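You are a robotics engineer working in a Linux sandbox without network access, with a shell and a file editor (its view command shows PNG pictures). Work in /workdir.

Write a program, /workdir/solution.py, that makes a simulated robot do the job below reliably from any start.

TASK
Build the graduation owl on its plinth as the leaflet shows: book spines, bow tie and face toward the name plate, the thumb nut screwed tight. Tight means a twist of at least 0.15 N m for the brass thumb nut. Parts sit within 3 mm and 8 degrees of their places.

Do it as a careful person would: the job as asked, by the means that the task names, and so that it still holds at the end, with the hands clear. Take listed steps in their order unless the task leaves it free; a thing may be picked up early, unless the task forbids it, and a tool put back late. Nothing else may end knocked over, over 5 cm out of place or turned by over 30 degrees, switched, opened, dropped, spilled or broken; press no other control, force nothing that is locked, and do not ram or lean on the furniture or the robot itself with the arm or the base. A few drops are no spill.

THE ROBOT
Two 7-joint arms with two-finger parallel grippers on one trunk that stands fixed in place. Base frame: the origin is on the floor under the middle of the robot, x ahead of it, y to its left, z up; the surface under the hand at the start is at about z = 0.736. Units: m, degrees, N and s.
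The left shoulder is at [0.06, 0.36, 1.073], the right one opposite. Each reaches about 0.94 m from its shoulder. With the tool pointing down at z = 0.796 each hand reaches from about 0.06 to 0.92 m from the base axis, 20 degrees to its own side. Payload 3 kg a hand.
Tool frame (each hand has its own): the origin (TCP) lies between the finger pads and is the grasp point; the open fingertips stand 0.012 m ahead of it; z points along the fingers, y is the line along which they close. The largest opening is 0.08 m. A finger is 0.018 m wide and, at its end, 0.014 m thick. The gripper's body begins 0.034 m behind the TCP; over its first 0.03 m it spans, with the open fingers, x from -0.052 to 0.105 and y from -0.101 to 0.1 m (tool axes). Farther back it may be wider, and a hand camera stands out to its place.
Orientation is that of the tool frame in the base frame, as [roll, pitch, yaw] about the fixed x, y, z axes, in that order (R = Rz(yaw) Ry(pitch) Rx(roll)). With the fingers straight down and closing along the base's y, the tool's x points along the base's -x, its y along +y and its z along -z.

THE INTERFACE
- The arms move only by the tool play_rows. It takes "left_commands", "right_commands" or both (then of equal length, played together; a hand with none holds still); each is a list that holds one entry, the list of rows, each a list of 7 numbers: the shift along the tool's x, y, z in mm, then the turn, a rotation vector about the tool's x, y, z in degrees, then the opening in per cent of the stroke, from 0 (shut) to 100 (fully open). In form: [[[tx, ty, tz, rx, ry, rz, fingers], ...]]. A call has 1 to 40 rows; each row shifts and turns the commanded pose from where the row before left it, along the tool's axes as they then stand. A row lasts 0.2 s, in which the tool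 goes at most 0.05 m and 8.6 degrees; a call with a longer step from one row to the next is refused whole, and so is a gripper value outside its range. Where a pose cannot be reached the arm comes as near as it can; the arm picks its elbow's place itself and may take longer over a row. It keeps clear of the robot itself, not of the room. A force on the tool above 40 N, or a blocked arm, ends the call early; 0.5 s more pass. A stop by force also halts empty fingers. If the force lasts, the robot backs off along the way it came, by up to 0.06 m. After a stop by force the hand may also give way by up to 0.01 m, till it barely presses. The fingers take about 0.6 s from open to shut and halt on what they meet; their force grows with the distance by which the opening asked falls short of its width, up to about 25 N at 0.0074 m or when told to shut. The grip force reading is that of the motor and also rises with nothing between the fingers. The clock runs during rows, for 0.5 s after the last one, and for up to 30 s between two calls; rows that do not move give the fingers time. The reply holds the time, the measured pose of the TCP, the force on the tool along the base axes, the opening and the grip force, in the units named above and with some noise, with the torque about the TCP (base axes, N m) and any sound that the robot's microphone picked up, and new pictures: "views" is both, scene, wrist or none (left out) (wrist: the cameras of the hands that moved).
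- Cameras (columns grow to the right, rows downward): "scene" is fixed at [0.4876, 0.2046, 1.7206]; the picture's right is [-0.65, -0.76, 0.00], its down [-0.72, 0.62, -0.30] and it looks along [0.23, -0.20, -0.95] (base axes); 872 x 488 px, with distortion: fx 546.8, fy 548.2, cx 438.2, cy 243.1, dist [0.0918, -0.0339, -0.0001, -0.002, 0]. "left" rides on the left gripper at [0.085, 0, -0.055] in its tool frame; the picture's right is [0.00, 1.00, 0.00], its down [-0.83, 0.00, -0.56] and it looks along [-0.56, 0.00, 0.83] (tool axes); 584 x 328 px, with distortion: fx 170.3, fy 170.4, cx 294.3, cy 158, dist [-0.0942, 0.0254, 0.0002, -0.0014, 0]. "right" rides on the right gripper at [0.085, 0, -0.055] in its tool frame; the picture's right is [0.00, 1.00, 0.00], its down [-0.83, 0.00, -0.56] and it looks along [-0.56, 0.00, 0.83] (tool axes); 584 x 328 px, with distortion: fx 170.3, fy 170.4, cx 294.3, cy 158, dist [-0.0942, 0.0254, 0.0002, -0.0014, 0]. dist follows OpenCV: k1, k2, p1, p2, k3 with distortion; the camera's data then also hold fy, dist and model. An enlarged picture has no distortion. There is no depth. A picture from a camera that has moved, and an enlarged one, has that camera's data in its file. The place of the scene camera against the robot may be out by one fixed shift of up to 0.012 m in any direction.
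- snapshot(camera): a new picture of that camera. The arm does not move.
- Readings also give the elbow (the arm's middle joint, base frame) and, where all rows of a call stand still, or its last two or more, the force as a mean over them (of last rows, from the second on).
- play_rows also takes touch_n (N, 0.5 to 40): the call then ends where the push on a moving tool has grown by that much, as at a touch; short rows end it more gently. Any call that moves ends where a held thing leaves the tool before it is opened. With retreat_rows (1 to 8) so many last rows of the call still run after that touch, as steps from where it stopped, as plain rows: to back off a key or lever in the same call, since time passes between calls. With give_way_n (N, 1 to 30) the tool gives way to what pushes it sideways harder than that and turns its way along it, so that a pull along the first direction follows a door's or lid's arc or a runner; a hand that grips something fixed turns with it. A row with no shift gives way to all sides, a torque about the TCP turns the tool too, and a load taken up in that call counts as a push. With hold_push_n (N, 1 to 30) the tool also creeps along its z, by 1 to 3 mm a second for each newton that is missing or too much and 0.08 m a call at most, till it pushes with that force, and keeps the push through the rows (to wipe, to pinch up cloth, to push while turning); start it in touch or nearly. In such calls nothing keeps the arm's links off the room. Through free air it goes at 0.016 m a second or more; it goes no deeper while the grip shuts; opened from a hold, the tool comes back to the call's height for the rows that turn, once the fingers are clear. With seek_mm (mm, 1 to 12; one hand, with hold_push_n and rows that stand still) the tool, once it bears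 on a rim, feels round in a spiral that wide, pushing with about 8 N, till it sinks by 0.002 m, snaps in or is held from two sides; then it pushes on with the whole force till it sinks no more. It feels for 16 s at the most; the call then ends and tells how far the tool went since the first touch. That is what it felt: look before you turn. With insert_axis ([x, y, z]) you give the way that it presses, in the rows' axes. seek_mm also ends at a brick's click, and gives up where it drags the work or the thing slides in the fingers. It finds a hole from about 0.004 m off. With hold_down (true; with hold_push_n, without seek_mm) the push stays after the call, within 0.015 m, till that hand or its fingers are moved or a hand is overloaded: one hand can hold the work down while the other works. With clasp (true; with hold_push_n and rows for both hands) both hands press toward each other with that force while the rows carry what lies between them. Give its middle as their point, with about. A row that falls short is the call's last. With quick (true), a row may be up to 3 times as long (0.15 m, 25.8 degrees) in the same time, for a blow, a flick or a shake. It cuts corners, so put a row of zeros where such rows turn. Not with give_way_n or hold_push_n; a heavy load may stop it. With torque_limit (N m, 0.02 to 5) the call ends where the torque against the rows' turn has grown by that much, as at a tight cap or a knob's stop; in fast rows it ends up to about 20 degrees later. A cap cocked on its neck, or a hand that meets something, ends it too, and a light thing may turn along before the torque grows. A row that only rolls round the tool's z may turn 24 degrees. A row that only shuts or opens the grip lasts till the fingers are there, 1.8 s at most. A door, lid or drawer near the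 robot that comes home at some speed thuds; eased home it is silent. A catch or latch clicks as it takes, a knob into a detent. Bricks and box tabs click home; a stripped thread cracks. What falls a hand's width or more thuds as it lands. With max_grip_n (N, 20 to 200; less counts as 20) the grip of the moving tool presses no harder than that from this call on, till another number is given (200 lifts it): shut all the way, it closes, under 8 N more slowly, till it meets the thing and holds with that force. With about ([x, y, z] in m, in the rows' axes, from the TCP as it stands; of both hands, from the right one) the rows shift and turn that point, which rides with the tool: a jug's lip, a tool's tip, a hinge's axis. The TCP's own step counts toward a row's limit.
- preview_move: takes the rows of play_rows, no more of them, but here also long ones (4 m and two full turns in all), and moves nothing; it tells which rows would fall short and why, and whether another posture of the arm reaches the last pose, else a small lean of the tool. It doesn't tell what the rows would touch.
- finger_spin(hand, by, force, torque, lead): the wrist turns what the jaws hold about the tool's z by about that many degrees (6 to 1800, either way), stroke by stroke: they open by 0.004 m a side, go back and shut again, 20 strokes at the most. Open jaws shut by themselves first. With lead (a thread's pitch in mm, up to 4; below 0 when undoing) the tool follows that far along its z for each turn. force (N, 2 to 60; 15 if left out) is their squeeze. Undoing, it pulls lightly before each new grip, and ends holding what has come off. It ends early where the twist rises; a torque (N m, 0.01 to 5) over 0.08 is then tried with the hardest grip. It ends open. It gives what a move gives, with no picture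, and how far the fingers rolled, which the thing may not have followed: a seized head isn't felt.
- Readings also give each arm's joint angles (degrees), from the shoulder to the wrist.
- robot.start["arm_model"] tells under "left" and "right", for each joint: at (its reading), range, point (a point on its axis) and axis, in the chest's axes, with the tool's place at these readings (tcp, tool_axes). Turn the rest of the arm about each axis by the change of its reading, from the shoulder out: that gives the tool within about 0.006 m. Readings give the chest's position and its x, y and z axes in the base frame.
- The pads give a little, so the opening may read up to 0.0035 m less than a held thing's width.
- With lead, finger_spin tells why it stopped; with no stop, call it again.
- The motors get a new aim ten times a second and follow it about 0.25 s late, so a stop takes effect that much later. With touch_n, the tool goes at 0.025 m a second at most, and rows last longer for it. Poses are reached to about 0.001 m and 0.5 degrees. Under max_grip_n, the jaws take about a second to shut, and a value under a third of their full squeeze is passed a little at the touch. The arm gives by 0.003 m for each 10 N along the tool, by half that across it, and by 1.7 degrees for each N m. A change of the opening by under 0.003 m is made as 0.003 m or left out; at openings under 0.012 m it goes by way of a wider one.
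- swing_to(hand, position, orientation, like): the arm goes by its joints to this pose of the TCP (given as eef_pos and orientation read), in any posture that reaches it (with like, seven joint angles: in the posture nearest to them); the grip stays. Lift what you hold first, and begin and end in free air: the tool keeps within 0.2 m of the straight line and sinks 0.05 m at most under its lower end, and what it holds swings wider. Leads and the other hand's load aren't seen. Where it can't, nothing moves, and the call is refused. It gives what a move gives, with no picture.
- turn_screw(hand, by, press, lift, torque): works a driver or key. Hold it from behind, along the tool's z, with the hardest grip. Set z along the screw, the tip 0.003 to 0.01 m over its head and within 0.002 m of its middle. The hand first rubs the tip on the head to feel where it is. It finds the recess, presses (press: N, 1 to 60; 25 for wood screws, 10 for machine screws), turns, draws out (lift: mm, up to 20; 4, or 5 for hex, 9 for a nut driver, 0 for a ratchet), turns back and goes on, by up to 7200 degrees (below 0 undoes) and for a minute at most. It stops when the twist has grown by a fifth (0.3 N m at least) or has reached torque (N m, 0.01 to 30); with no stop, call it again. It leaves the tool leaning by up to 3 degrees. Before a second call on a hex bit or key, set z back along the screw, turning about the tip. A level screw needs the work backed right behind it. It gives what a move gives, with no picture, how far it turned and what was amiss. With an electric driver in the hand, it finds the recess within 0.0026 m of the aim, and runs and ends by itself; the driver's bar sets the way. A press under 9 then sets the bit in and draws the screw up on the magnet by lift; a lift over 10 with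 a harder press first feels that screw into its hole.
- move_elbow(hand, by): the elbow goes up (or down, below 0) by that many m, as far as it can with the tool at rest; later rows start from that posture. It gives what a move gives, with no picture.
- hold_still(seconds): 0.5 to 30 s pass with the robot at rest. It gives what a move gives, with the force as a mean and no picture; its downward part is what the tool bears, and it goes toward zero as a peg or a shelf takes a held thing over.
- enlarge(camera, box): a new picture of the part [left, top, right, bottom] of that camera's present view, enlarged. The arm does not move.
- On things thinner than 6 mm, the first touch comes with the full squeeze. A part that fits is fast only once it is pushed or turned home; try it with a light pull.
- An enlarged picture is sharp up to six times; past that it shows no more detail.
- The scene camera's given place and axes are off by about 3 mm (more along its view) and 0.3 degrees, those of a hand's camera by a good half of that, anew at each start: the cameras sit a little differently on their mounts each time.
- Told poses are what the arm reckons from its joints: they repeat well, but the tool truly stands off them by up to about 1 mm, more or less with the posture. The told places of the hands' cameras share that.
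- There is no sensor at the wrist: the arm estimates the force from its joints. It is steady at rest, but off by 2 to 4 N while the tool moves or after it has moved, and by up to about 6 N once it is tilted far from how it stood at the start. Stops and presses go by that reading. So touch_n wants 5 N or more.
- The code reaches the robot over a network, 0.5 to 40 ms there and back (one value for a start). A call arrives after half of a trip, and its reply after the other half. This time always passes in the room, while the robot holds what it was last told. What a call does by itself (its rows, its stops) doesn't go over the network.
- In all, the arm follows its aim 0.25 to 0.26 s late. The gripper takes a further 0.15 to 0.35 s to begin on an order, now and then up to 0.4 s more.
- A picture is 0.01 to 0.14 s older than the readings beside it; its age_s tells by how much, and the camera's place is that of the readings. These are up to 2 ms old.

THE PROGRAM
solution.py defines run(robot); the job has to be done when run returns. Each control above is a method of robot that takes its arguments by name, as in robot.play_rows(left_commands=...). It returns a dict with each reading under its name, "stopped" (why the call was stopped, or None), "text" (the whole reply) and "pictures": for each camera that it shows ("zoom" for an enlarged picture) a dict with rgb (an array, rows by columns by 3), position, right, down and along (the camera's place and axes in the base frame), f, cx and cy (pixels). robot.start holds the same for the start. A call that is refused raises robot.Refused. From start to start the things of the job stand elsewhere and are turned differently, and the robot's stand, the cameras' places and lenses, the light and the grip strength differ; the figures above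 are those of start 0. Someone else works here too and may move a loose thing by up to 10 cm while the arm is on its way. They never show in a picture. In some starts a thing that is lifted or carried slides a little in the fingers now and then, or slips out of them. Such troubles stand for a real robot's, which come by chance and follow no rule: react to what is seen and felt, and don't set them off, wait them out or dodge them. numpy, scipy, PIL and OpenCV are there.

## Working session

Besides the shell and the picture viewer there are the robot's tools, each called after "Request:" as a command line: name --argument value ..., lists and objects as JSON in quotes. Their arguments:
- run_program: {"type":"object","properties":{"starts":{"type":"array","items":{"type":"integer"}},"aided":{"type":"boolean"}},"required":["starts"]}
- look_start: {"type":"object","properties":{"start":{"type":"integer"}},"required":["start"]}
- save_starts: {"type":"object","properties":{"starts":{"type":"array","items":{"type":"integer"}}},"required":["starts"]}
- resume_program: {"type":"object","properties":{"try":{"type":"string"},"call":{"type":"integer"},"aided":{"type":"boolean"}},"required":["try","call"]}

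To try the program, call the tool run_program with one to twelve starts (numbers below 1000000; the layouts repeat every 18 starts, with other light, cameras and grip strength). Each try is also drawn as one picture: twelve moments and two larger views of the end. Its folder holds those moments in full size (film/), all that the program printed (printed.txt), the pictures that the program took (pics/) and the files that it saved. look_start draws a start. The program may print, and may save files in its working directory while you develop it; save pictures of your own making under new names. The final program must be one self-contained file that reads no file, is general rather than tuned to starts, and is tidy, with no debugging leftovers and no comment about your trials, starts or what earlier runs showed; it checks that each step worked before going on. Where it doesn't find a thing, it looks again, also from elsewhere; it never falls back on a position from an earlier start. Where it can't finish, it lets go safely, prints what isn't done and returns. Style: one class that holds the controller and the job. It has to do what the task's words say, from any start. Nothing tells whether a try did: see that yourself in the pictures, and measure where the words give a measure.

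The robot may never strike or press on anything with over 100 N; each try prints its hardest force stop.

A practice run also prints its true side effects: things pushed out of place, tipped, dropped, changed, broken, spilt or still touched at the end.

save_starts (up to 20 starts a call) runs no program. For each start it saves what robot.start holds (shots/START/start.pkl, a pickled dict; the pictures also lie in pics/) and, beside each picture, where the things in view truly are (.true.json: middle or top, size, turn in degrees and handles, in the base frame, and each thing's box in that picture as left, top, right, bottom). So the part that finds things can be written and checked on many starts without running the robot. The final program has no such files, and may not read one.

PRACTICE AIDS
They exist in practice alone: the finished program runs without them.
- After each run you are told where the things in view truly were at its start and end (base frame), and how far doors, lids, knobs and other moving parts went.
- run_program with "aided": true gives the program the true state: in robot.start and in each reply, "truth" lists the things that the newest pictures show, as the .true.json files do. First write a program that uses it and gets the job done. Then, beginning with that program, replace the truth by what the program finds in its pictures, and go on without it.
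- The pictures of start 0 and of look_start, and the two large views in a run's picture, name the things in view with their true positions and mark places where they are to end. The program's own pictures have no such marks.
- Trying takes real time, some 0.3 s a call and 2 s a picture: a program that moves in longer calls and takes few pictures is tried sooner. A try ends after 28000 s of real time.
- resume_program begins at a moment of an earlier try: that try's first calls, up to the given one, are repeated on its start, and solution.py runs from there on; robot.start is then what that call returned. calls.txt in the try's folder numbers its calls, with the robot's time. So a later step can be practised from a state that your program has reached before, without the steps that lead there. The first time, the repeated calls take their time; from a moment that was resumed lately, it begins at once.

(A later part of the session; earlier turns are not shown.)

```bash
cd /workdir; sed -n 1,480p src/f_job.py
```

```text
# ---------------------------------------------------------------- the job

STATIONS = [[(0.55, 0.33), (0.68, 0.2), (0.55, -0.28), (0.68, -0.08), (0.55, 0.02)],
            [(0.72, -0.24), (0.52, -0.12), (0.73, 0.07), (0.52, 0.16), (0.72, 0.34), (0.58, 0.48)]]
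POST_MARKS = [box(6, 6, (176, POST)) * MM, box(55, 42, (0, 14)) * MM]  # what to zoom in on
SLOT_MARKS = [box(22, 12, (52.5, 53)) * MM]
HOOK_MARKS = [box(24, (-42, -18), (58.5, 59)) * MM]
STILL = [0.0] * 6
TOUCH = 9  # N
SNUG, TWIST = 0.05, 0.22  # N m: the nut has come down; it is tight, with a margin
PITCH, FLAT = 1, 45  # mm a turn of the thread; degrees from one flat of the nut to the next
PRESS = 8  # mm by which the hand is sent too low, to press with about 16 N
LOOK_AHEAD = {"red book": 4, "wing": 2, "second wing": 1, "collar": 5, "tassel": 2}  # parts to place the plinth for
UNCHECKED = 1.5  # the cost that a grip at a place is taken to have until it has been worked out
AWKWARD = 40  # the cost of a plan above which things are rearranged first


class OwlBuilder:
    """Moves the arms, keeps track of the things and builds the owl. A step that fails raises RuntimeError."""

    def __init__(self, robot):
        self.robot, self.reading, self.troubles = robot, robot.start, (RuntimeError, robot.Refused)
        self.chest = shift(*robot.start["chest position"])
        self.arms = {hand: Record(model=model, shoulder=self.chest[:3, 3] + model["point"][1], aim=self.tool(hand),
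                                  jaws=80, picture=None, mount=None, offset=np.zeros(3), tint=None)
                     for hand, model in robot.start["arm_model"].items() if hand in HANDS}
        self.known = {}  # poses of the things
        self.built = {}  # poses of the mounted parts on the plinth
        self.handled = set()  # things that have been in a hand
        self.suspects = set()  # things that have been looked for anew in this step
        self.tried = Counter()  # how often each grip has been tried in this step
        self.owl = SHAPES["plinth"]  # the plinth and the mounted parts as one shape
        self.tight = False
        self.held = None
        self.table = None
        self.wall = NEAREST_WALL
        self.sites = []  # places where the table is known to be, since things have lain there
        self.clutter = np.zeros((0, 3))
        self.seats = dict(SEATS)

    # ------------------------------------------------------------ moving

    def tool(self, hand):
        pose = shift(*self.reading[hand + "_eef_pos"])
        pose[:3, :3] = Rotation.from_euler("xyz", self.reading[hand + "_orientation"], degrees=True).as_matrix()
        return pose

    def opening(self, hand):
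        return self.reading[hand + "_opening"] / MM

    def effort(self, hand, tools):
        return strain(hand, self.arms[hand].shoulder, tools, self.wall)

    def play(self, hand, rows, **options):
        """Plays rows of shifts and turns, with the opening that the fingers are meant to have."""
        rows = [[float(value) for value in (*row, self.arms[hand].jaws / 0.8)] for row in rows]
        for first in range(0, len(rows), 40):
            self.reading = self.robot.play_rows(**{hand + "_commands": [rows[first:first + 40]]}, **options)
            if self.reading["stopped"]:
                break

    def follow(self, hand, path, pace=45, **options):
        """Moves a hand along poses, by at most pace millimetres a row. Tells whether it got there."""
        arm = self.arms[hand]
        poses = [blend(arm.aim, self.tool(hand), 0.5) if len(path) else arm.aim]
        for goal in path:
            start, (way, angle) = poses[-1], gap(poses[-1], goal)
            count = int(max(way / (pace * MM), angle / 8.4)) + 1
            poses += [blend(start, goal, (k + 1) / count) for k in range(count)]
        steps = [inv(a) @ b for a, b in zip(poses, poses[1:])]
        self.play(hand, [[*step[:3, 3] / MM, *rotvec(step)] for step in steps] + [STILL] * 2, **options)
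        arrived = not self.reading["stopped"] and near(self.tool(hand), poses[-1], 4 * MM, 3)
        arm.aim = poses[-1] if arrived else self.tool(hand)
        if self.held:
            self.note(self.held.name, self.tool(self.held.hand) @ self.held.pose)
            if "left the tool" in str(self.reading["stopped"]) or self.opening(self.held.hand) < 0.5 * self.held.width:
                name, self.held = self.held.name, None
                self.forget(name)
                raise RuntimeError(f"the {name} has slipped out of the hand")
        return arrived

    def reach(self, hand, path, **options):
        if not self.follow(hand, path, **options):
            raise RuntimeError(f"the {hand} hand did not get there ({self.reading['stopped'] or 'out of reach'})")

    def set_jaws(self, hand, opening):
        self.arms[hand].jaws = min(opening, 80)
        for _ in range(3):
            before = self.opening(hand)
            self.follow(hand, [])
            if min(abs(self.opening(hand) - other) for other in (before, self.arms[hand].jaws)) < 1.5:
                return

    def forearm(self, hand, tool):
        """The forearm for a tool pose: as the arm stands if the hand is right over that, else with the elbow up."""
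        arm, way = self.arms[hand], (tool - self.tool(hand))[:3, 3]
        if not near(shift(z=-way[2]) @ tool, self.tool(hand), 0.02, 8):
            return FOREARM, forearm_pose(arm.shoulder, tool)
        _, points, axes = kinematics(arm.model, np.array(self.reading[hand + "_joint angles"]))
        pose, along = shift(*points[4] + way), axes[4] * np.sign(axes[4] @ (points[4] - points[3]))
        pose[:3, :3] = np.transpose([cross(axes[5], along), axes[5], along])
        return FOREARM, self.chest @ pose

    def arm_at(self, hand, tool, opening):
        return [(hand_shape(min(round(opening), 80)), tool), self.forearm(hand, tool)]

    def headroom(self, hand, tools, margin=12 * MM):
        """For each tool pose, the lowest height over it at which the arm and its load are clear."""
        if not self.table:
            return np.full(len(tools), HIGH)
        cloud, load = self.cloud(self.held and self.held.name), [self.held] * bool(self.held)
        jaws = hand_shape(min(round(max(self.opening(hand), self.arms[hand].jaws)), 80))
        return np.array([tool[2, 3] + max(
            0, rise_needed([self.forearm(hand, tool)], cloud, self.table.z, SWAY),
            rise_needed([(jaws, tool)] + [(SHAPES[held.name], tool @ held.pose) for held in load], cloud, self.table.z, margin))
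            for tool in tools])

    def forearm_rise(self, hand, tool, margin):
        """How far over a pose the tool has to stay for the forearm to be clear by a margin."""
        if not self.table:
            return 0
        return max(0, rise_needed([self.forearm(hand, tool)], self.cloud(self.held and self.held.name), self.table.z, margin))

    def toil(self, hand, way):
        """What it costs an arm to follow tool poses from its present posture."""
        miss, spare, elbows = rehearse(self.arms[hand].model, self.reading[hand + "_joint angles"], inv(self.chest) @ way)
        joints = np.array([placed(self.chest, elbows), way[:, :3, 3], way[:, :3, 3] - 0.207 * way[:, :3, 2]])
        crowded = crowding(hand, joints, self.wall).max(0)
        if crowded.max() > max(1.2, crowded[0] + 0.1):
            return np.inf
        return len(way) / 15 + miss.max() / (3 * MM) + max(0, 10 - spare.min()) / 4

    def best_way(self, hand, goal):
        """The easiest of a few ways from where a hand is to a pose, and its cost."""
        options = []
        for way in swings(self.tool(hand), goal):
            bowed = way.copy()
            bowed[:, :2, 3] += (np.sin(np.linspace(0, np.pi, len(way)))[:, None] ** 2
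                                * ((0.62, 0.2 * SIDE[hand]) - way[len(way) // 2, :2, 3]))
            options += [(self.toil(hand, way[::2]), way), (self.toil(hand, bowed[::2]) + 1 + 40 / len(way), bowed)]
            if options[0][0] < 2.5:
                break
        return min(options, key=lambda option: option[0])

    def travel(self, hand, goal):
        """Takes a hand to a pose over all that is in the way; the other hand makes room."""
        if goal is not PARK[hand]:
            self.park(OTHER[hand])
        cost, way = self.best_way(hand, goal)
        if cost > 10:
            self.unwind(hand)
            cost, way = self.best_way(hand, goal)
        if cost > 30:
            raise RuntimeError(f"the {hand} hand has no free way")
        floor = ndimage.maximum_filter1d(self.headroom(hand, way), 5)
        way[:, 2, 3] = np.minimum(np.maximum.accumulate(floor), np.maximum.accumulate(floor[::-1])[::-1])
        pace, doubt = 40 if way[:, 1, 3].max() < self.wall - 0.16 else 20, self.forearm_rise(hand, goal, SWAY)
        self.reach(hand, [way[0], *way[::2], way[-1], shift(z=doubt) @ goal], pace=pace)
        self.raise_elbow(hand)
        if doubt:
            if self.forearm_rise(hand, goal, 0):
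                raise RuntimeError(f"the {hand} forearm has no room")
            self.reach(hand, [goal], pace=15)

    def unwind(self, hand):
        """Lifts a hand and swings its arm back into the posture that it started in."""
        self.follow(hand, [shift(z=HIGH + 0.03 - self.tool(hand)[2, 3]) @ self.tool(hand)])
        if self.tool(hand)[2, 3] > HIGH - 0.04:
            self.reading = self.robot.swing_to(hand=hand, position=[0.56, 0.22 * SIDE[hand], HIGH + 0.03],
                                               orientation=[180, 0, 180], like=self.arms[hand].model["at"])
            self.arms[hand].aim = self.tool(hand)

    def raise_elbow(self, hand):
        """Brings an elbow that has swung far to a side back up, while the wrist is well bent."""
        angles = np.array(self.reading[hand + "_joint angles"])
        points = kinematics(self.arms[hand].model, angles)[1]
        line, elbow = points[4] - points[1], points[3] - points[1]
        if unit(cross(line, elbow)) @ unit(cross(line, Z)) < 0.9 and angles[5] > 35:
            with suppress(self.robot.Refused):
                self.reading = self.robot.move_elbow(hand=hand, by=0.25)
            self.follow(hand, [self.arms[hand].aim])

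    def park(self, hand):
        if not near(self.tool(hand), PARK[hand], 0.02, 10):
            self.travel(hand, PARK[hand])

    # ------------------------------------------------------------ looking

    def things(self, *but):
        return [(SHAPES[name], pose) for name, pose in self.known.items() if name not in but]

    def single_out(self, name):
        """The shape of a loose thing, and all the other things; the plinth takes its parts along."""
        return (self.owl, self.things(name, *self.built)) if name == "plinth" else (SHAPES.get(name), self.things(name))

    def cloud(self, but):
        """The tops of all that is on the table but for one loose thing."""
        return np.vstack([summit(self.single_out(but)[1]), self.clutter])

    def view(self, hand, picture, palette=PALETTE):
        arm, tool = self.arms[hand], self.tool(hand)
        screens = [(fingers_shape(round(self.opening(hand))), tool)]
        return make_view(picture, tool[:3, :3] @ arm.offset, screens, arm.tint, palette)

    def overview(self, hand, sharp=True):
        """All that a hand's camera sees."""
        tiles = [self.robot.enlarge(camera=hand, box=[x, y, x + 220, y + 124])["pictures"]["zoom"]
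                 for y in (0, 112) for x in (0, 182, 364) if sharp]
        return self.view(hand, panorama(self.robot.snapshot(camera=hand)["pictures"][hand], tiles))

    def pixels(self, hand, tool, points):
        """Where points lie in the whole picture of a hand's camera, for a pose of its tool."""
        arm = self.arms[hand]
        rays = placed(inv(tool @ shift(*arm.offset) @ arm.mount), points)
        rays[:, 2] = np.maximum(rays[:, 2], 0.4 * norm(rays, axis=1))
        return lens(arm.picture, rays)

    def zoom(self, hand, points, palette=GLARE):
        """An enlarged view of the surroundings of some points."""
        size = np.array(self.arms[hand].picture["rgb"].shape[1::-1])
        pixels = np.clip(self.pixels(hand, self.tool(hand), points), 0, size)
        extent = size * np.clip(((np.ptp(pixels, axis=0) * 1.1 + 16) / size).max(), 0.17, 1)
        corner = np.clip((pixels.min(0) + pixels.max(0) - extent) / 2, 0, size - extent)
        frame = [int(value) for value in (*corner, *(corner + extent))]
        picture = self.robot.enlarge(camera=hand, box=frame)["pictures"]["zoom"]
        return self.view(hand, dict(picture, rgb=unclipped(picture["rgb"])), palette)

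    def close_up(self, hand, name, palette=GLARE):
        return self.zoom(hand, placed(self.known[name], SHAPES[name].corners), palette)

    def calibrate(self, hand):
        """Learns how a camera sits on its hand from where it sees the fingertips."""
        arm = self.arms[hand]
        self.set_jaws(hand, 24)
        arm.picture, tool = self.robot.snapshot(camera=hand)["pictures"][hand], self.tool(hand)
        camera = np.eye(4)
        camera[:3] = np.transpose([arm.picture[key] for key in ("right", "down", "along", "position")])
        arm.mount, arm.tint = inv(tool) @ camera, make_view(panorama(arm.picture)).tint
        pads = pad_shape(self.opening(hand))
        view = self.zoom(hand, placed(tool, pads.corners))
        view.screens = []
        seen, share = max((fit(pads, tool @ at(0, y, z), [view], (3, 3, 3, 0.01, 0.01, 0.01), reach=3 * MM)
                           for y in (-2, 0, 2) for z in (-2, 0, 2)), key=lambda pair: pair[1])
        if share > 0.2:
            arm.offset = -(inv(tool) @ seen)[:3, 3]
        self.set_jaws(hand, 80)

    def note(self, name, pose):
        """Keeps a measured pose; the mounted parts go with the plinth."""
        self.known[name] = pose
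        if name in self.built:
            self.built[name] = inv(self.known["plinth"]) @ pose
        elif name == "plinth":
            self.known.update({part: pose @ seat for part, seat in self.built.items()})

    def forget(self, name):
        for lost in [name, *(self.built if name == "plinth" else ())]:
            self.known.pop(lost, None)

    def note_resting(self, name, pose):
        """Keeps a pose measured from close by. An untouched book corrects the height of the table and of all on it."""
        rise = pose[2, 3] - self.table.z
        if "book" in name and name not in self.handled and abs(rise) < 12 * MM:
            for other, place in list(self.known.items()):
                if abs(placed(place, SHAPES[other].corners)[:, 2].min() - self.table.z) < 0.1 * MM:
                    self.note(other, shift(z=rise) @ place)
            self.table.z += rise
        self.note(name, settle(name, pose, self.table.z))

    def survey(self, *wanted):
        """Looks over the table till the wanted things are found, from more places if need be."""
        views = []
        for stations in STATIONS:
            for x, y in stations:
                hand = self.held.hand if self.held else "left" if y > 0.05 else "right"
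                if np.isfinite(self.effort(hand, shift(x, y, HIGH) @ DOWN)):
                    self.arms[hand].jaws = 0 if self.held else 80
                    self.travel(hand, shift(x, y, HIGH) @ DOWN)
                    if self.arms[hand].picture is None:
                        self.calibrate(hand)
                    views.append(self.overview(hand))
                    views[-1].screens += [(SHAPES[self.held.name], self.known[self.held.name])] if self.held else []
            height, rough = (self.table.z, False) if self.table else (table_height(views), True)
            if height is None:
                continue
            self.table = map_table(views, height)
            doubtful = self.identify(views)
            self.note_room(doubtful)
            for name in [name for name in self.known if "book" in name and rough][:1] + doubtful:
                self.examine(name)
            if all(name in self.known for name in ("plinth", *wanted)):
                return
        if "plinth" not in self.known:
            raise RuntimeError("the plinth is not to be seen")

    def identify(self, views):
        """Finds the things in views of the table. Gives those that want a closer look."""
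        doubtful = []
        for name in set(self.known) - {"leaflet", self.held and self.held.name, *self.built}:
            (form, others), pose = self.single_out(name), self.known[name]
            closest = best_views(views, pose[:3, 3])
            if norm(closest[0].position - pose[:3, 3]) < 0.48:
                quality, pose = grade(form, pose, closest, others, (3, 3, 0.01, 0.01, 0.01, 5))
                self.note(name, pose)
                if quality < FOUND:
                    self.forget(name)
        for name in SHAPES:
            if name not in self.known and name not in self.built:
                quality, pose = self.find(name, views)
                if quality > FAINT:
                    form, others = self.single_out(name)
                    pose, lead = facing(name, form, pose, views, others) if name in LOOK_ALIKE else (pose, np.inf)
                    self.note(name, settle(name, pose, self.table.z))
                    doubtful += [name] * bool(name != "leaflet" and (quality < 0.95 or lead < 200))
        return doubtful

    def find(self, name, views):
        """The best candidate for a thing and its grade."""
        if name == "leaflet":
            return find_leaflet(views, self.table)
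        (form, others), found, guesses = self.single_out(name), [(-1, None)], []
        if name == "tassel" and "stand" in self.known:
            guesses += [self.known["stand"] @ PEG @ turn(Z, yaw) for yaw in range(0, 360, 10)]
        if name in self.handled and name in SEATS and "plinth" in self.known:
            step = 10 if name == "tassel" else 180 if "wing" in name else 90
            guesses += [self.known["plinth"] @ turn(Z, yaw) @ OWL[name] @ at(z=4 * (name == "nut"))
                        for yaw in range(0, SYMMETRY.get(name, 360), step)]
        if guesses:
            found.append(locate(name, guesses, best_views(views, guesses[-1][:3, 3], 5), others, 3 * MM))
        for rests, handicap in ((RESTS[name][:1], 0), (RESTS[name][1:], 0.1)):
            if rests and max(quality for quality, _ in found) < (SURE if name in self.handled else FOUND + 0.05):
                quality, pose = search(name, form, views, self.table, self.known, rests)
                found.append((quality - handicap, pose))
        return max(found, key=lambda pair: pair[0])

    def note_room(self, doubtful):
        """Takes what covers the table and is none of the known things for a low obstacle, higher
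        in its middle, and the room for free to a little beyond the things that are sure."""
        unknown = self.table.covered & (widen(relief(self.things()), 15 * MM) == 0)
        unknown = ndimage.binary_opening(unknown, np.ones((9, 9)))
        heights = np.where(ndimage.distance_transform_edt(unknown) * CELL > 28 * MM, 50, 32)
        self.clutter = np.dstack([GRID, self.table.z + heights * MM])[unknown][::3]
        for form, pose in self.things("leaflet", *doubtful):
            if pose[2, 3] < self.table.z + 0.05:
                self.wall = max(self.wall, placed(pose, form.corners)[:, 1].max() + 0.23)
                self.sites.append(pose[:2, 3])

    def hidden(self, hand, tool, points, *but):
        """The share of some points that a hand's camera would not see from a pose of its tool."""
        arm = self.arms[hand]
        things = [(fingers_shape(round(self.opening(hand))), tool), *self.things(*but, self.held and self.held.name)]
        if self.held:
            things.append((SHAPES[self.held.name], tool @ self.held.pose))
        eye, pixels = (tool @ arm.mount)[:3, 3], self.pixels(hand, tool, points)
        outside = ((pixels < 10) | (pixels > np.array(arm.picture["rgb"].shape[1::-1]) - 10)).any(1)
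        return (outside | (cast(things, eye, points - eye)[0] < 0.99)).mean()

    def look_at(self, name, bearing, dip=45):
        """A close view of a thing, as nearly as can be from a bearing in its own axes or the opposite one."""
        form, pose = SHAPES[name], self.known[name]
        points, middle = placed(pose, form.corners), placed(pose, form.middle[None])[0]
        wanted, options = (level(pose) @ turn(Z, bearing))[:3, 1], []
        for hand in [self.held.hand] if self.held else HANDS:
            arm = self.arms[hand]
            back = shift(*-placed(arm.mount, np.array([(0, -0.2, 1)]) * (0.12 + 1.3 * form.radius))[0])
            tools = np.array([shift(*middle) @ turn(Z, yaw) @ DOWN @ turn(Y, dip - 67) @ back for yaw in range(0, 360, 15)])
            tools = tools[np.isfinite(self.effort(hand, tools))]
            for tool, height in zip(tools, self.headroom(hand, tools, 20 * MM)):
                rise = height - tool[2, 3]
                tool = shift(z=rise) @ tool
                options.append((self.effort(hand, tool) + 4 * abs(tool[:3, 1] @ wanted) + 30 * rise
                                + 10 * self.hidden(hand, tool, points, name, *self.built)
                                + 3 * gap(tool, arm.aim)[0] + gap(tool, arm.aim)[1] / 100, hand, tool))
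        cost, hand, tool = min(options, key=lambda option: option[0], default=(np.inf, None, None))
        if not np.isfinite(cost):
            return []
        self.travel(hand, tool)
        return [self.close_up(hand, name, PALETTE)]

    def examine(self, name):
        """Measures a thing from two sides, and forgets it if it is not there."""
        views = self.look_at(name, 30) + self.look_at(name, -30)
        if not views:
            return
        (form, others), pose = self.single_out(name), self.known[name]
        guesses = [pose @ turn(Z, yaw) for yaw in (-20, 0, 20)]
        if "wing" in name or name == "collar":
            guesses += turned_about(name, placed(pose, form.solids[0].corners).mean(0)[:2], self.table.z, RESTS[name])
        quality, pose = locate(name, guesses, views, others, 6 * MM, form)
        if quality < FOUND:
            self.forget(name)
        else:
            self.note_resting(name, pose)

    def measure(self, name, views, slack=(4, 4, 1, 0.5, 0.5, 10), turns=(0,)):
        """Measures a thing near its known place."""
        form, others = SHAPES[name], self.things(name)
        starts = [self.known[name] @ turn(Z, yaw) for yaw in turns]
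        quality, pose = max((grade(form, start, views, others, slack) for start in starts), key=lambda pair: pair[0])
        if quality < SURE:
            start = sweep(form, starts, views, 10 * MM, others)[0][1]
            quality, pose = max((quality, pose), grade(form, start, views, others, slack), key=lambda pair: pair[0])
        if quality < FOUND:
            raise RuntimeError(f"the {name} is not where it was")
        self.note(name, pose)

    def check_surroundings(self, hand, point):
        """Makes sure that the loose things round a point have not been moved."""
        view = self.overview(hand, sharp=False)
        for name in set(self.known) - {"leaflet", *self.built, *self.suspects}:
            (form, others), pose = self.single_out(name), self.known[name]
            score, area = colour_score(form, pose, view, box(1, 1, 0)[::2] * 2 * MM, others)
            if norm(pose[:3, 3] - point) < 0.22 and area > form.radius ** 2 / 3 and score.max() < -0.3 * area:
                if grade(form, pose, [self.close_up(hand, name)], others, (3, 3, 1, 1, 1, 5))[0] < FOUND / 2:
                    self.suspects.add(name)
                    raise RuntimeError(f"the {name} is not where it was")

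    def screened(self, hand, tool, name, pose):
        """The share of a thing at a pose that other things hide from a hand's camera."""
        eye, skin = (tool @ self.arms[hand].mount)[:3, 3], SHAPES[name].skin
        return (cast(self.single_out(name)[1], eye, placed(pose, skin[::len(skin) // 150]) - eye)[0] < 0.95).mean()

    def check_grasp(self):
        """Measures the thing in the hand. Tells whether it has stayed put since the last look."""
        held = self.held
        form, tool, others = SHAPES[held.name], self.tool(held.hand), self.things(held.name)
        if self.screened(held.hand, tool, held.name, tool @ held.pose) > 0.4:
            return True
        views = [self.close_up(held.hand, held.name)]

        def attempt(start, slack):
            quality, pose = grade(form, tool @ start, views, others, slack, 3 * MM, tool)
            return quality, inv(tool) @ pose

        quality, pose = attempt(held.prior, (1, 1, 1, 1.5, 3, 2))
        if quality < held.quality - 0.15 or not near(pose, held.prior, 1.5 * MM, 3):
            sinks = [shift(*-tool[2, :3] * depth * MM) for depth in (0, 4, 8)]
            starts = [pose] + [sink @ turn(Y, angle) @ held.prior for sink in sinks for angle in (-24, -12, 0, 12, 24)]
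            loose, slid = max((attempt(start, (4, 1, 4, 4, 12, 4)) for start in starts), key=lambda pair: pair[0])
            if loose > max(quality, FOUND - 0.1) + 0.1:
                quality, pose, held.prior = loose, slid, slid
        held.quality = quality
        if quality < FAINT:
            raise RuntimeError(f"the {held.name} has turned in the hand")
        tip, degrees = (at(TAB, 0, 30), 6) if "wing" in held.name else (np.eye(4), 2.5)
        steady, held.pose = near(pose @ tip, held.pose @ tip, 1.2 * MM, degrees), pose
        self.note(held.name, tool @ pose)
        return steady

    def sight(self, over, name, marks):
        """Measures a thing from two places beside a pose of the loaded hand, with the same turn of
        the hand, and then takes the hand there. Each of the marks is a set of points to zoom in on."""
        hand, views, rays = self.held.hand, [], []
        tool, spot = over @ inv(self.held.pose), placed(self.known[name], marks[0])
        tools = np.array([shift(*move * MM) @ tool for move in lathe([(35, 15), (60, 15), (85, 25), (60, 50)], 12)])
        tools[:, 2, 3] = self.headroom(hand, tools)
        eyes = (tools @ self.arms[hand].mount)[:, :3, 3] - spot.mean(0)
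        costs = (self.effort(hand, tools) + 20 * norm(eyes, axis=1)
                 + [15 * self.hidden(hand, option, spot, name) for option in tools])
        for _ in range(2):
            best = np.argmin(costs + sum(12 * np.maximum(0.7 - norm(unit(eyes) - ray, axis=1), 0) for ray in rays))
            rays.append(unit(eyes[best]))
            self.travel(hand, tools[best])
            for mark in marks:
                views.append(self.zoom(hand, placed(self.known[name], mark)))
                views[-1].screens.append((SHAPES[self.held.name], self.known[self.held.name]))
        self.measure(name, views, (3, 3, 2, 0.2, 0.2, 4))
        self.check_grasp()
        return views

    # ------------------------------------------------------------ planning

    def elbow_room(self, hand, tool, width, cloud):
        """What it costs to have the hand at a pose among other things, and how wide it may open there."""
        for cost, extra, margin in ((0, 14, 7), (2, 11, 4), (5, 8, 1.5)):
            if rise_needed(self.arm_at(hand, tool, width + extra), cloud, self.table.z - margin * MM, margin * MM) <= 0:
                return cost, width + extra
        return np.inf, width + extra
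```

```bash
cd /workdir; sed -n 481,981p src/f_job.py
```

```text
    def fall(self, hand, tool, width, cloud):
        """How far above a pose the hand has to stop and let go, to keep clear."""
        return max(0, rise_needed([(PALM, tool)], cloud, self.table.z, 3 * MM), *(
            rise_needed(self.arm_at(hand, tool, opening), cloud, self.table.z, MM) for opening in (width, width + 12)))

    def contortion(self, hand, tool):
        """What it costs an arm to come down to a tool pose from its first posture; 0 if no joint nears its end."""
        model, over, best = self.arms[hand].model, at(z=100) @ tool, np.inf
        for way in swings(self.chest @ kinematics(model, np.array(model["at"]))[0], over):
            miss, spare, _ = rehearse(model, model["at"], inv(self.chest) @ [*way[::2], blend(over, tool, 0.5), tool])
            best = min(best, max(0, miss[-3:].max() / MM - 2) + max(0, 4 - spare[-3:, 3:].min()))
            if not best:
                break
        return best

    def free_spots(self, name, count):
        """Well spread, handy places on the bare table with room for a thing."""
        own = widen(relief([(SHAPES[name], self.known[name])]), 8 * MM) > 0
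        taken = relief(self.single_out(name)[1]) > 0
        room = ndimage.distance_transform_edt((self.table.bare | own & (not self.held)) & ~taken) * CELL
        merit = np.minimum(room, 0.09) - 0.25 * abs(GRID[..., 0] - 0.66) - 0.08 * abs(GRID[..., 1])
        merit -= norm(GRID - np.clip(GRID, np.min(self.sites, 0), np.max(self.sites, 0)), axis=-1)
        merit[room < norm(np.ptp(SHAPES[name].corners, axis=0)[:2]) / 2 + 12 * MM] = -np.inf
        spots = []
        while len(spots) < count and np.isfinite(merit.max()):
            spots.append(GRID[np.unravel_index(merit.argmax(), merit.shape)])
            merit[norm(GRID - spots[-1], axis=-1) < 0.08] = -np.inf
        return spots

    def stops(self, name):
        """Places where a part may be put down to be gripped anew, and what each costs."""
        if "wing" in name:
            prices = [9, 3, 2]  # on its tip, tab up, tab down
            hooks = [self.known["stand"] @ at(0, -30, 58) @ hook for hook in HOOKS if "stand" in self.known]
        else:
            prices, hooks = [0], []
        places = [(hook, 1) for hook in hooks] + [
            (place, price) for spot in self.free_spots(name, 5) for rest, price in zip(RESTS[name], prices)
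            for place in turned_about(name, spot, self.table.z, [rest])[::2]]
        return [place for place, _ in places], [price for _, price in places]

    def rate(self, grips, places):
        """For each place of a thing, each hand and each grip: the arm's effort there and on its way up."""
        places, poses = np.reshape(places, (-1, 4, 4)), np.array([grip.pose for grip in grips])
        lowest = np.transpose([(placed(grip.pose, hand_shape(min(80, round(grip.width + 8))).corners)
                                @ places[:, 2, :3].T).min(0) + places[:, 2, 3] for grip in grips])
        place, grip = np.nonzero(lowest > self.table.z)
        tools, costs = places[place] @ poses[grip], np.full((len(places), 2, len(grips)), np.inf)
        lifted = tools.copy()
        lifted[:, 2, 3] = self.table.z + (POST + 40) * MM
        for side, hand in enumerate(HANDS):
            costs[place, side, grip] = np.maximum(self.effort(hand, tools), self.effort(hand, lifted))
        return costs.reshape(len(places), 2 * len(grips))

    def plan(self, name, goals, grips=None):
        """The cheapest way to bring a thing to one of some poses: its cost and its first move.
        What hinders a grip at a place is worked out only once it lies on the cheapest route."""
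        held, cloud = self.held, self.cloud(name)
        grips = list(grips or GRIPS[name]) + ([Record(pose=inv(held.pose), width=held.width, cost=0)] if held else [])
        options = [(hand, grip) for hand in HANDS for grip in grips]
        gripping = np.array([grip.cost + 3 * self.tried[hand, id(grip)] for hand, grip in options], float)
        places, checked = [self.known[name], *goals], set()
        costs = self.rate(grips, places) + UNCHECKED
        if held:
            costs[0] = [0 if hand == held.hand and grip is grips[-1] else np.inf for hand, grip in options]
            gripping[len(grips) - 1::len(grips)] = np.inf
            checked.add((0, costs[0].argmin()))
        ends, direct = 1 + len(goals), True
        while True:
            cost, route = cheapest_route(costs[0] + (0 if held else gripping), costs[ends:], costs[1:ends], gripping)
            if direct and cost > REGRIP + 3 * UNCHECKED:
                stops, prices = self.stops(name)
                costs = np.vstack([costs, self.rate(grips, stops) + np.reshape(prices, (-1, 1)) / 2 + UNCHECKED])
                places, direct = places + stops, False
                continue
            if not np.isfinite(cost):
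                return Record(cost=cost)
            visits = [0] + [ends + stop for _, stop in route[:-1]] + [1 + route[-1][1]]
            fresh = {(place, option) for k, (option, _) in enumerate(route) for place in visits[k:k + 2]} - checked
            if not fresh:
                hand, grip = options[route[0][0]]
                return Record(cost=cost, hand=hand, grip=grip, goal=places[visits[1]], last=len(route) == 1)
            for place, option in fresh:
                hand, grip = options[option]
                fits = held and grip is grips[-1] or slips_over(self.single_out(name)[0], places[place], grip)
                final = place < ends and places[place] is not places[0]
                costs[place, option] += (self.hindrance(name, places[place], hand, grip, cloud, final) - UNCHECKED
                                         if fits else np.inf)
            checked |= fresh

    def hindrance(self, name, place, hand, grip, cloud, final):
        """What the things around and the ends of the joints add to the cost of a grip on a thing at a place."""
        tool = place @ grip.pose
        if final and name == "nut" and tool[2, 2] > -0.997:
            return np.inf
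        if final and "wing" in name and not self.held:  # it turns a little as it is gripped: keep well off the post
            cloud = np.vstack([cloud, placed(self.known["plinth"], lathe([(10, 176), (8, POST + 6)]) * MM)])
        cost = (self.fall(hand, tool, grip.width, cloud) / FALLS.get(name, 3) / MM if final
                else self.elbow_room(hand, tool, grip.width, cloud)[0])
        if cost < 50:
            cost += 20 * max(0, self.screened(hand, at(z=20) @ tool, name, at(z=20) @ place) - 0.1 - 0.3 * final * ("wing" not in name))
            cost += self.contortion(hand, tool) if self.effort(hand, tool) > 0.7 else 0
        return cost

    # ------------------------------------------------------------ handling

    def approach(self, name, hand, grip):
        """Looks at a thing and puts the open fingers round it, unless it is too far from where it was taken to be."""
        planned, views = self.known[name], []
        self.arms[hand].jaws = min(80, self.elbow_room(hand, planned @ grip.pose, grip.width, self.cloud(name))[1])
        self.travel(hand, at(z=100) @ planned @ grip.pose)
        self.check_surroundings(hand, planned[:3, 3])
        slack = (4, 4, 2, 4, 4, 10) if "wing" in name or planned[2, 2] < 0.999 else (4, 4, 2, 0.5, 0.5, 10)
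        views.append(self.close_up(hand, name))
        self.measure(name, views, slack, (-10, 0, 10))
        if not near(self.known[name], planned, 7 * MM, 15):
            return False
        self.travel(hand, at(z=45) @ self.known[name] @ grip.pose)
        views.append(self.close_up(hand, name))
        self.measure(name, views, slack, (-6, 0, 6))
        if grade(SHAPES[name], self.known[name], views[1:], self.things(name), (1, 1, 1, 1, 1, 2))[0] < FAINT:
            raise RuntimeError(f"the {name} has just been moved")
        self.note_resting(name, self.known[name])
        self.tried[hand, id(grip)] += 1
        if np.isinf(self.elbow_room(hand, at(z=1) @ self.known[name] @ grip.pose, grip.width, self.cloud(name))[0]):
            return False
        self.reach(hand, [at(z=height) @ self.known[name] @ grip.pose for height in (30, 0)], touch_n=TOUCH)
        return True

    def pick(self, name, hand, grip):
        """Grips a thing and lifts it."""
        if not self.approach(name, hand, grip):
            return
        pose = self.known[name]
        self.set_jaws(hand, 0)
        if abs(self.opening(hand) + 1 - grip.width) > 5:
            raise RuntimeError(f"the fingers did not close on the {name} as they should")
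        prior = inv(self.tool(hand)) @ pose
        self.held = Record(name=name, hand=hand, width=grip.width, prior=prior, pose=prior, quality=SURE)
        self.handled.add(name)
        self.table.bare |= widen(relief([(SHAPES[name], pose)], self.table.z + 5 * MM), 5 * MM) > 0
        self.reach(hand, [at(z=20) @ pose @ grip.pose], pace=8)
        self.check_grasp()

    def lower(self, goal, height, touch=TOUCH):
        """Brings the held thing gently to a height in millimetres over a pose, or till it touches.
        Gives the height that it got to."""
        self.follow(self.held.hand, [at(z=height) @ goal @ inv(self.held.pose)], touch_n=touch)
        return (self.known[self.held.name][2, 3] - goal[2, 3]) / MM

    def hover(self, goal, height):
        """Holds the thing in the hand exactly over a pose."""
        self.travel(self.held.hand, at(z=height + 6) @ goal @ inv(self.held.pose))
        for _ in range(4):
            steady = self.check_grasp()
            self.reach(self.held.hand, [at(z=height) @ goal @ inv(self.held.pose)], pace=5)
            if steady:
                return

    def release(self):
        """Opens the fingers and lifts the hand off the thing."""
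        held, self.held = self.held, None
        self.set_jaws(held.hand, held.width + 11)
        self.reach(held.hand, [at(z=45) @ self.tool(held.hand)], pace=15)

    def put_down(self, goal):
        """Sets the held thing on the table, or a wing in the stand."""
        name = self.held.name
        if placed(goal, SHAPES[name].corners)[:, 2].min() > self.table.z + 8 * MM:
            return self.insert("stand", inv(self.known["stand"]) @ goal, HOOK_MARKS, 14, 8)
        self.hover(goal, 8)
        if self.lower(goal, 0) > 4:
            raise RuntimeError(f"something is in the way of the {name}")
        self.release()
        self.note(name, goal)

    def insert(self, base, seat, marks, entry, depth):
        """Lowers the held part to its seat on another thing. It meets that thing at a height entry
        over the seat, and has found its way in once it is lower by depth; both in millimetres."""
        held = self.held
        for _ in range(4):
            self.sight(at(z=entry + 5) @ self.known[base] @ seat, base, marks)
            goal = self.known[base] @ seat
            self.hover(goal, entry + 4)
            stop = self.fall(held.hand, goal @ inv(held.pose), held.width, self.cloud(held.name)) / MM
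            if stop > min(entry - depth / 2, 70):
                raise RuntimeError(f"the hand has no room to set the {held.name} down")
            inside = max(entry - depth, stop)
            if self.lower(goal, inside) < inside + 2 and self.check_grasp():
                if self.lower(goal, stop) > stop + 10:  # it binds till it has turned a little in the fingers
                    self.lower(goal, stop, 2 * TOUCH)
                self.release()
                self.known[held.name] = goal
                return
            self.reach(held.hand, [at(z=entry + 12) @ goal @ inv(held.pose)], pace=10)
        raise RuntimeError(f"the {held.name} does not go onto the {base}")

    def screw_on(self, seat):
        """Sets the held nut on the end of the thread and screws it down."""
        self.sight(at(z=14) @ self.known["plinth"] @ seat, "plinth", POST_MARKS)
        goal = self.known["plinth"] @ seat
        self.hover(goal, 12)
        self.lower(goal, 6, 5)
        hand, self.held, self.known["nut"] = self.held.hand, None, goal
        self.tighten(hand)

    def tighten(self, hand):
        """Screws the nut between the fingers down till there have been three signs that it is tight:
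        it bears the twist asked for, or it takes the owl along although that is pressed to the table."""
        self.spin_down(hand)
        signs = 0
        for _ in range(12):
            signs += int(self.nip_up(hand) > TWIST) + int(self.follow_owl(hand) > FLAT / 3)
            self.tight = signs >= 3
            if self.tight:
                return self.reach(hand, [at(z=35) @ self.tool(hand)], pace=15)
        raise RuntimeError("the nut does not get tight")

    def spin_down(self, hand):
        """Spins the nut till its twist rises twice running or the owl turns along."""
        arm, stops = self.arms[hand], 0
        for _ in range(12):
            self.reading = self.robot.finger_spin(hand=hand, by=40 if stops else 450, force=15, torque=SNUG, lead=PITCH)
            arm.aim, arm.jaws = self.tool(hand), 36
            stops = (stops + 1) * ("twist" in self.reading["text"])
            if self.follow_owl(hand) > 30 or stops == 2:
                return
            over = self.known["nut"][:3, 3] + 16.5 * MM * Z
            self.follow(hand, [shift(*(over - arm.aim[:3, 3])) @ level(arm.aim @ DOWN) @ DOWN])
        raise RuntimeError("the nut does not come down the thread")

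    def nip_up(self, hand):
        """Turns the nut on by one flat while the fingertips, on both sides of the tassel's cord, press the
        owl to the table. They lean, so that their ridges cannot catch under the nut. Gives the twist felt."""
        arm, middle = self.arms[hand], self.known["tassel"] @ at(z=14)
        strokes = [[middle @ turn(Z, yaw + side * FLAT / 2) @ DOWN @ turn(Y, lean) for side in (1, -1)]
                   for yaw in (0, 180) for lean in (20, -20)]
        start = min(strokes, key=lambda ends: sum(min(self.effort(hand, end), 9) + self.best_way(hand, end)[0]
                                                  for end in ends))[0]
        sink, screw = np.kron(np.eye(2), -start[2, :3])
        self.travel(hand, at(z=25) @ start)
        self.reach(hand, [at(z=6) @ start], touch_n=TOUCH)
        self.follow(hand, [start], pace=4)
        self.play(hand, [PRESS / 2 * sink] * 2)
        arm.jaws = 0
        self.play(hand, [STILL] * 3 + [FLAT / 6 * screw] * 6)
        arm.jaws, loaded = 36, self.reading[hand + "_wrist_torque"][2]
        self.play(hand, [STILL] * 4)
        twist = loaded - self.reading[hand + "_wrist_torque"][2]
        self.play(hand, [-4 * screw, STILL, -2 * PRESS * sink])  # rubs the board back on its play
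        arm.aim = self.tool(hand)
        return twist

    def follow_owl(self, hand):
        """Measures the owl anew under a hand that works on its nut. Gives the degrees that it has turned."""
        before, nut = self.known["plinth"], [(SHAPES["nut"], self.known["nut"])]
        views = [self.overview(hand, sharp=False), self.close_up(hand, "mortarboard")]
        guesses = [before @ turn(Z, yaw) for yaw in range(0, 360, 5)]
        guess = max(guesses, key=lambda pose: agreement(self.owl, pose, views, nut, 50)[0])
        self.note("plinth", level(fit(self.owl, guess, views, (4, 4, 0.1, 0.1, 0.1, 5), nut, 6 * MM)[0]))
        self.known["nut"] = self.known["plinth"] @ OWL["nut"]
        return gap(before, self.known["plinth"])[1]

    def mount(self, goal):
        """Puts the held part in its place on the owl and checks it there."""
        name, hand, seat = self.held.name, self.held.hand, inv(self.known["plinth"]) @ goal
        if "wing" in name:
            self.insert("body", inv(OWL["body"]) @ seat, SLOT_MARKS, 14, 8)
        elif name == "nut":
            self.screw_on(seat)
        else:
            self.insert("plinth", seat, POST_MARKS, POST - seat[2, 3] / MM, 27)
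        self.measure(name, [self.close_up(hand, name)], (1, 1, 3, 3, 3, 5))
        if not self.accept(name):
            raise RuntimeError(f"the {name} does not sit in its place")

    def accept(self, name):
        """Counts a part as mounted if it was last seen in its place."""
        middle = shift(*SHAPES[name].middle * ("wing" in name))
        place = inv(self.known["plinth"]) @ self.known[name] @ middle
        for seat in self.seats[name]:
            if near(place, seat @ middle, 3.5 * MM, PLAY.get(name, 7)) and (self.tight or name != "nut"):
                self.built[name] = seat
                self.note("plinth", self.known["plinth"])
                self.owl = owl_shape(self.built)
                return True
        return False

    def set_aside(self):
        """Lays the held thing on a free spot, turned so that it comes to lie well."""
        held, cloud = self.held, self.cloud(self.held.name)
        spots = [shift(*spot, self.table.z) @ turn(Z, yaw) for spot in self.free_spots(held.name, 8)
                 for yaw in range(0, 360, 30)]
        tools, costs = landings(held.name, held.pose)
        tools = np.reshape(spots, (-1, 1, 4, 4)) @ tools
        costs = costs + self.effort(held.hand, tools) + np.linspace(0, 3, len(spots))[:, None]
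        for tool in tools[np.isfinite(costs)][np.argsort(costs[np.isfinite(costs)])]:
            if self.elbow_room(held.hand, tool, held.width, cloud)[0] < 3 and not self.contortion(held.hand, tool):
                self.travel(held.hand, at(z=30) @ tool)
                self.lower(tool @ held.pose, 0, 6)
                self.release()
                return self.forget(held.name)
        raise RuntimeError(f"there is no room to lay the {held.name} down")

    def recover(self):
        """Gets the hands clear after a failed step."""
        for hand in HANDS:
            if not self.held and not self.arms[hand].jaws:
                self.set_jaws(hand, self.opening(hand) + 10)
            if self.tool(hand)[2, 3] < HIGH - 0.06:
                self.follow(hand, [at(z=50) @ self.tool(hand)], pace=15)
        if self.held and self.held.quality < FAINT:
            self.set_aside()

    # ------------------------------------------------------------ the steps

    def bring(self, name, goals, limit=np.inf):
        """Gets a thing into a hand that can take it to one of the poses that goals() gives, by way of other
        places if it has to be gripped anew. Gives that pose, or None where the way costs more than a limit."""
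        for _ in range(14):
            if name not in self.known:
                raise RuntimeError(f"the {name} is not to be seen")
            move = self.plan(name, goals())
            if self.held and np.isinf(move.cost):
                self.set_aside()
            elif not self.held and move.cost >= limit:
                return None
            elif not self.held:
                self.pick(name, move.hand, move.grip)
            elif move.last:
                return move.goal
            else:
                self.put_down(move.goal)
                limit -= REGRIP
        raise RuntimeError(f"the {name} could not be gripped well")

    def places(self, name):
        return [self.known["plinth"] @ seat for seat in self.seats[name]]

    def add(self, name):
        """Mounts a part; where that is awkward, other things are moved first."""
        if self.held and self.held.name != name:
            self.set_aside()
        if name in self.known and not self.held:
            if name == "nut" and near(self.known[name], self.places(name)[0], 12 * MM, 180):
                move = self.plan(name, [self.known[name]], seating_grips(name))
                if np.isfinite(move.cost) and self.approach(name, move.hand, move.grip):
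                    self.tighten(move.hand)
            if self.accept(name):
                return
        limit = AWKWARD
        for _ in range(8):
            goal = self.bring(name, lambda: self.places(name), limit)
            if goal is not None:
                return self.mount(goal)
            up = self.known[name][2]
            if np.isinf(limit) or max(up[2], up[0] * ("wing" in name)) < 0.85:
                self.fish_out(name)
            elif not (self.clear_way(name) or self.bring_in_reach(name, "nut")):
                limit = np.inf
        raise RuntimeError(f"no grip takes the {name} to its place")

    def shift_to(self, name, goals):
        """Puts a thing at one of some poses on the table, if it can."""
        goal = self.bring(name, lambda: goals) if goals else None
        if goal is not None:
            self.put_down(goal)
        return goal is not None

    def loose(self, but):
        return [name for name in SEATS if name in self.known and name not in (but, *self.built)]

    def plan_unhindered(self, name):
        """The plan for mounting a part if the other loose parts were not there."""
        others = {part: self.known.pop(part) for part in self.loose(name)}
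        move = self.plan(name, self.places(name))
        self.known.update(others)
        return move

    def clear_way(self, name):
        """Moves a loose part that keeps the hand from a good grip on another. Tells whether it did."""
        move = self.plan_unhindered(name)
        for part in self.loose(name) if move.cost < AWKWARD else ():
            arm = [piece for pose in (self.known[name], move.goal)
                   for piece in self.arm_at(move.hand, pose @ move.grip.pose, move.grip.width + 14)]
            skin = placed(self.known[part], SHAPES[part].skin)
            if rise_needed(arm, skin, 0, 7 * MM) > 0 and self.move_away(part, self.known[name]):
                return True
        return False

    def move_away(self, name, pose):
        return self.shift_to(name, [place for place in self.stops(name)[0] if gap(place, pose)[0] > 0.15])

    def fish_out(self, name):
        """Picks up anyhow a part that has tipped over or is hemmed in, and lays it down better.
        Where no grip is free, a neighbour is moved away first."""
        pose = self.known[name]
        move = self.plan(name, [pose], list(makeshift_grips(name, pose, self.table.z)))
        if np.isfinite(move.cost):
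            self.pick(name, move.hand, move.grip)
            return self.held and self.set_aside()
        others = self.loose(name) + ["plinth"] * ("tassel" not in self.built)
        if not any(self.move_away(other, pose) for other in sorted(others, key=lambda n: gap(self.known[n], pose)[0])[:2]):
            raise RuntimeError(f"no grip is free on the {name}")

    def outlook(self, place, names, limit=np.inf):
        """What it would cost, up to a limit, to mount some parts in turn with the plinth at a place."""
        known, built, total = dict(self.known), dict(self.built), 0
        for name in names:
            if total < limit:
                self.note("plinth", place)
                cost = self.plan(name, self.places(name)).cost
                if cost > AWKWARD:  # it helps if only loose parts are in the way, or if it can at least be fetched
                    cost = min(cost, AWKWARD + self.plan_unhindered(name).cost,
                               2 * AWKWARD + self.plan(name, [self.known[name]]).cost)
                total += min(cost, 3 * AWKWARD)
                self.built[name] = self.seats[name][0]
        self.known, self.built = known, built
        return total

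    def bring_in_reach(self, *names):
        """Turns or moves the plinth by its post if that makes some parts much easier to mount. Tells whether it did."""
        if "tassel" in self.built:
            return False
        here, cloud = self.known["plinth"], self.cloud("plinth")
        names = [name for name in names if name in self.known and name not in self.built]
        spots = [here[:2, 3] - (back, 0) for back in (0, 0.02, 0.04)] + self.free_spots("plinth", 8)
        places = np.array([here] + [place for spot in spots for place in turned_about("plinth", spot, self.table.z, [np.eye(4)])
                                    if rise_needed([(SHAPES["plinth"], place)], cloud, 0, 8 * MM) <= 0])
        moving = np.array([0] + [10 + 30 * gap(place, here)[0] + gap(place, here)[1] / 60
                                 + 4 * (rise_needed([(SHAPES["plinth"], place)], cloud, 0, 30 * MM) > 0) for place in places[1:]])
        hopes, costs = moving.copy(), np.full(len(places), np.inf)
        for name in names:
            grips = seating_grips(name)
            ends = self.rate(grips, places @ self.seats[name][0]) + [grip.cost for grip in grips] * 2
            hopes += np.minimum((ends + np.minimum(self.rate(grips, self.known[name]), 8)).min(1), 100)
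        best, doubts = 0, np.zeros(len(places))
        for _ in range(11):
            cost = moving[best] + self.plan("plinth", [places[best]]).cost if best else 0
            costs[best] = cost + self.outlook(places[best], names, costs.min() - cost)
            doubts += min(costs[best] - hopes[best], 100) * (0.2 * near(places, places[best], 0.09, 360)
                                                             + 0.8 * near(places, places[best], 0.05, 40))
            untried = np.flatnonzero(np.isinf(costs) & (hopes + 6 < costs.min()))
            if not len(untried):
                break
            best = untried[np.argmin((hopes + doubts)[untried])]
        return bool(costs.argmin()) and self.shift_to("plinth", [places[costs.argmin()]])

    def pair_wings(self, *wings):
        """Settles which wing goes to which side, and first."""
        if not all(wing in self.known for wing in wings):
            raise RuntimeError("a wing is not to be seen")
        costs = np.minimum([[self.plan(wing, [self.known["plinth"] @ seat]).cost for seat in SEATS[wing]]
                            for wing in wings], 100)
        sides = (0, 1) if np.trace(costs) <= np.trace(costs[::-1]) else (1, 0)
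        order = np.argsort(costs[(0, 1), sides])
        self.known.update(zip(wings, [self.known[wings[k]] for k in order]))
        self.seats.update(zip(wings, [[SEATS["wing"][sides[k]]] for k in order]))

    def persist(self, step, *names):
        """Tries a step on some parts several times, with a new look at everything in between."""
        self.suspects.clear()
        self.tried.clear()
        for attempt in range(12):
            try:
                if attempt:
                    self.recover()
                    self.survey(*names)
                return step(*names)
            except self.troubles as trouble:
                print(f"Trouble: {trouble}.")
        raise RuntimeError("a step failed too often")

    def withdraw(self):
        """Lays down what is still in a hand and takes both hands away."""
        with suppress(*self.troubles):
            self.recover()
            if self.held:
                self.set_aside()
        for hand in HANDS:
            with suppress(*self.troubles):
                self.park(hand)

    def build(self):
        parts = list(SEATS)
        with suppress(*self.troubles):
            self.persist(self.survey, *parts)
            for number, name in enumerate(parts):
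                if name == "wing":
                    self.persist(self.pair_wings, "wing", "second wing")
                if name in LOOK_AHEAD:
                    self.persist(self.bring_in_reach, *parts[number:number + LOOK_AHEAD[name]])
                self.persist(self.add, name)
        self.withdraw()
        missing = [name for name in parts if name not in self.built]
        print(f"Not done: {', '.join(missing)}." if missing else "The owl is built and its nut is tight.")


def run(robot):
    OwlBuilder(robot).build()
```

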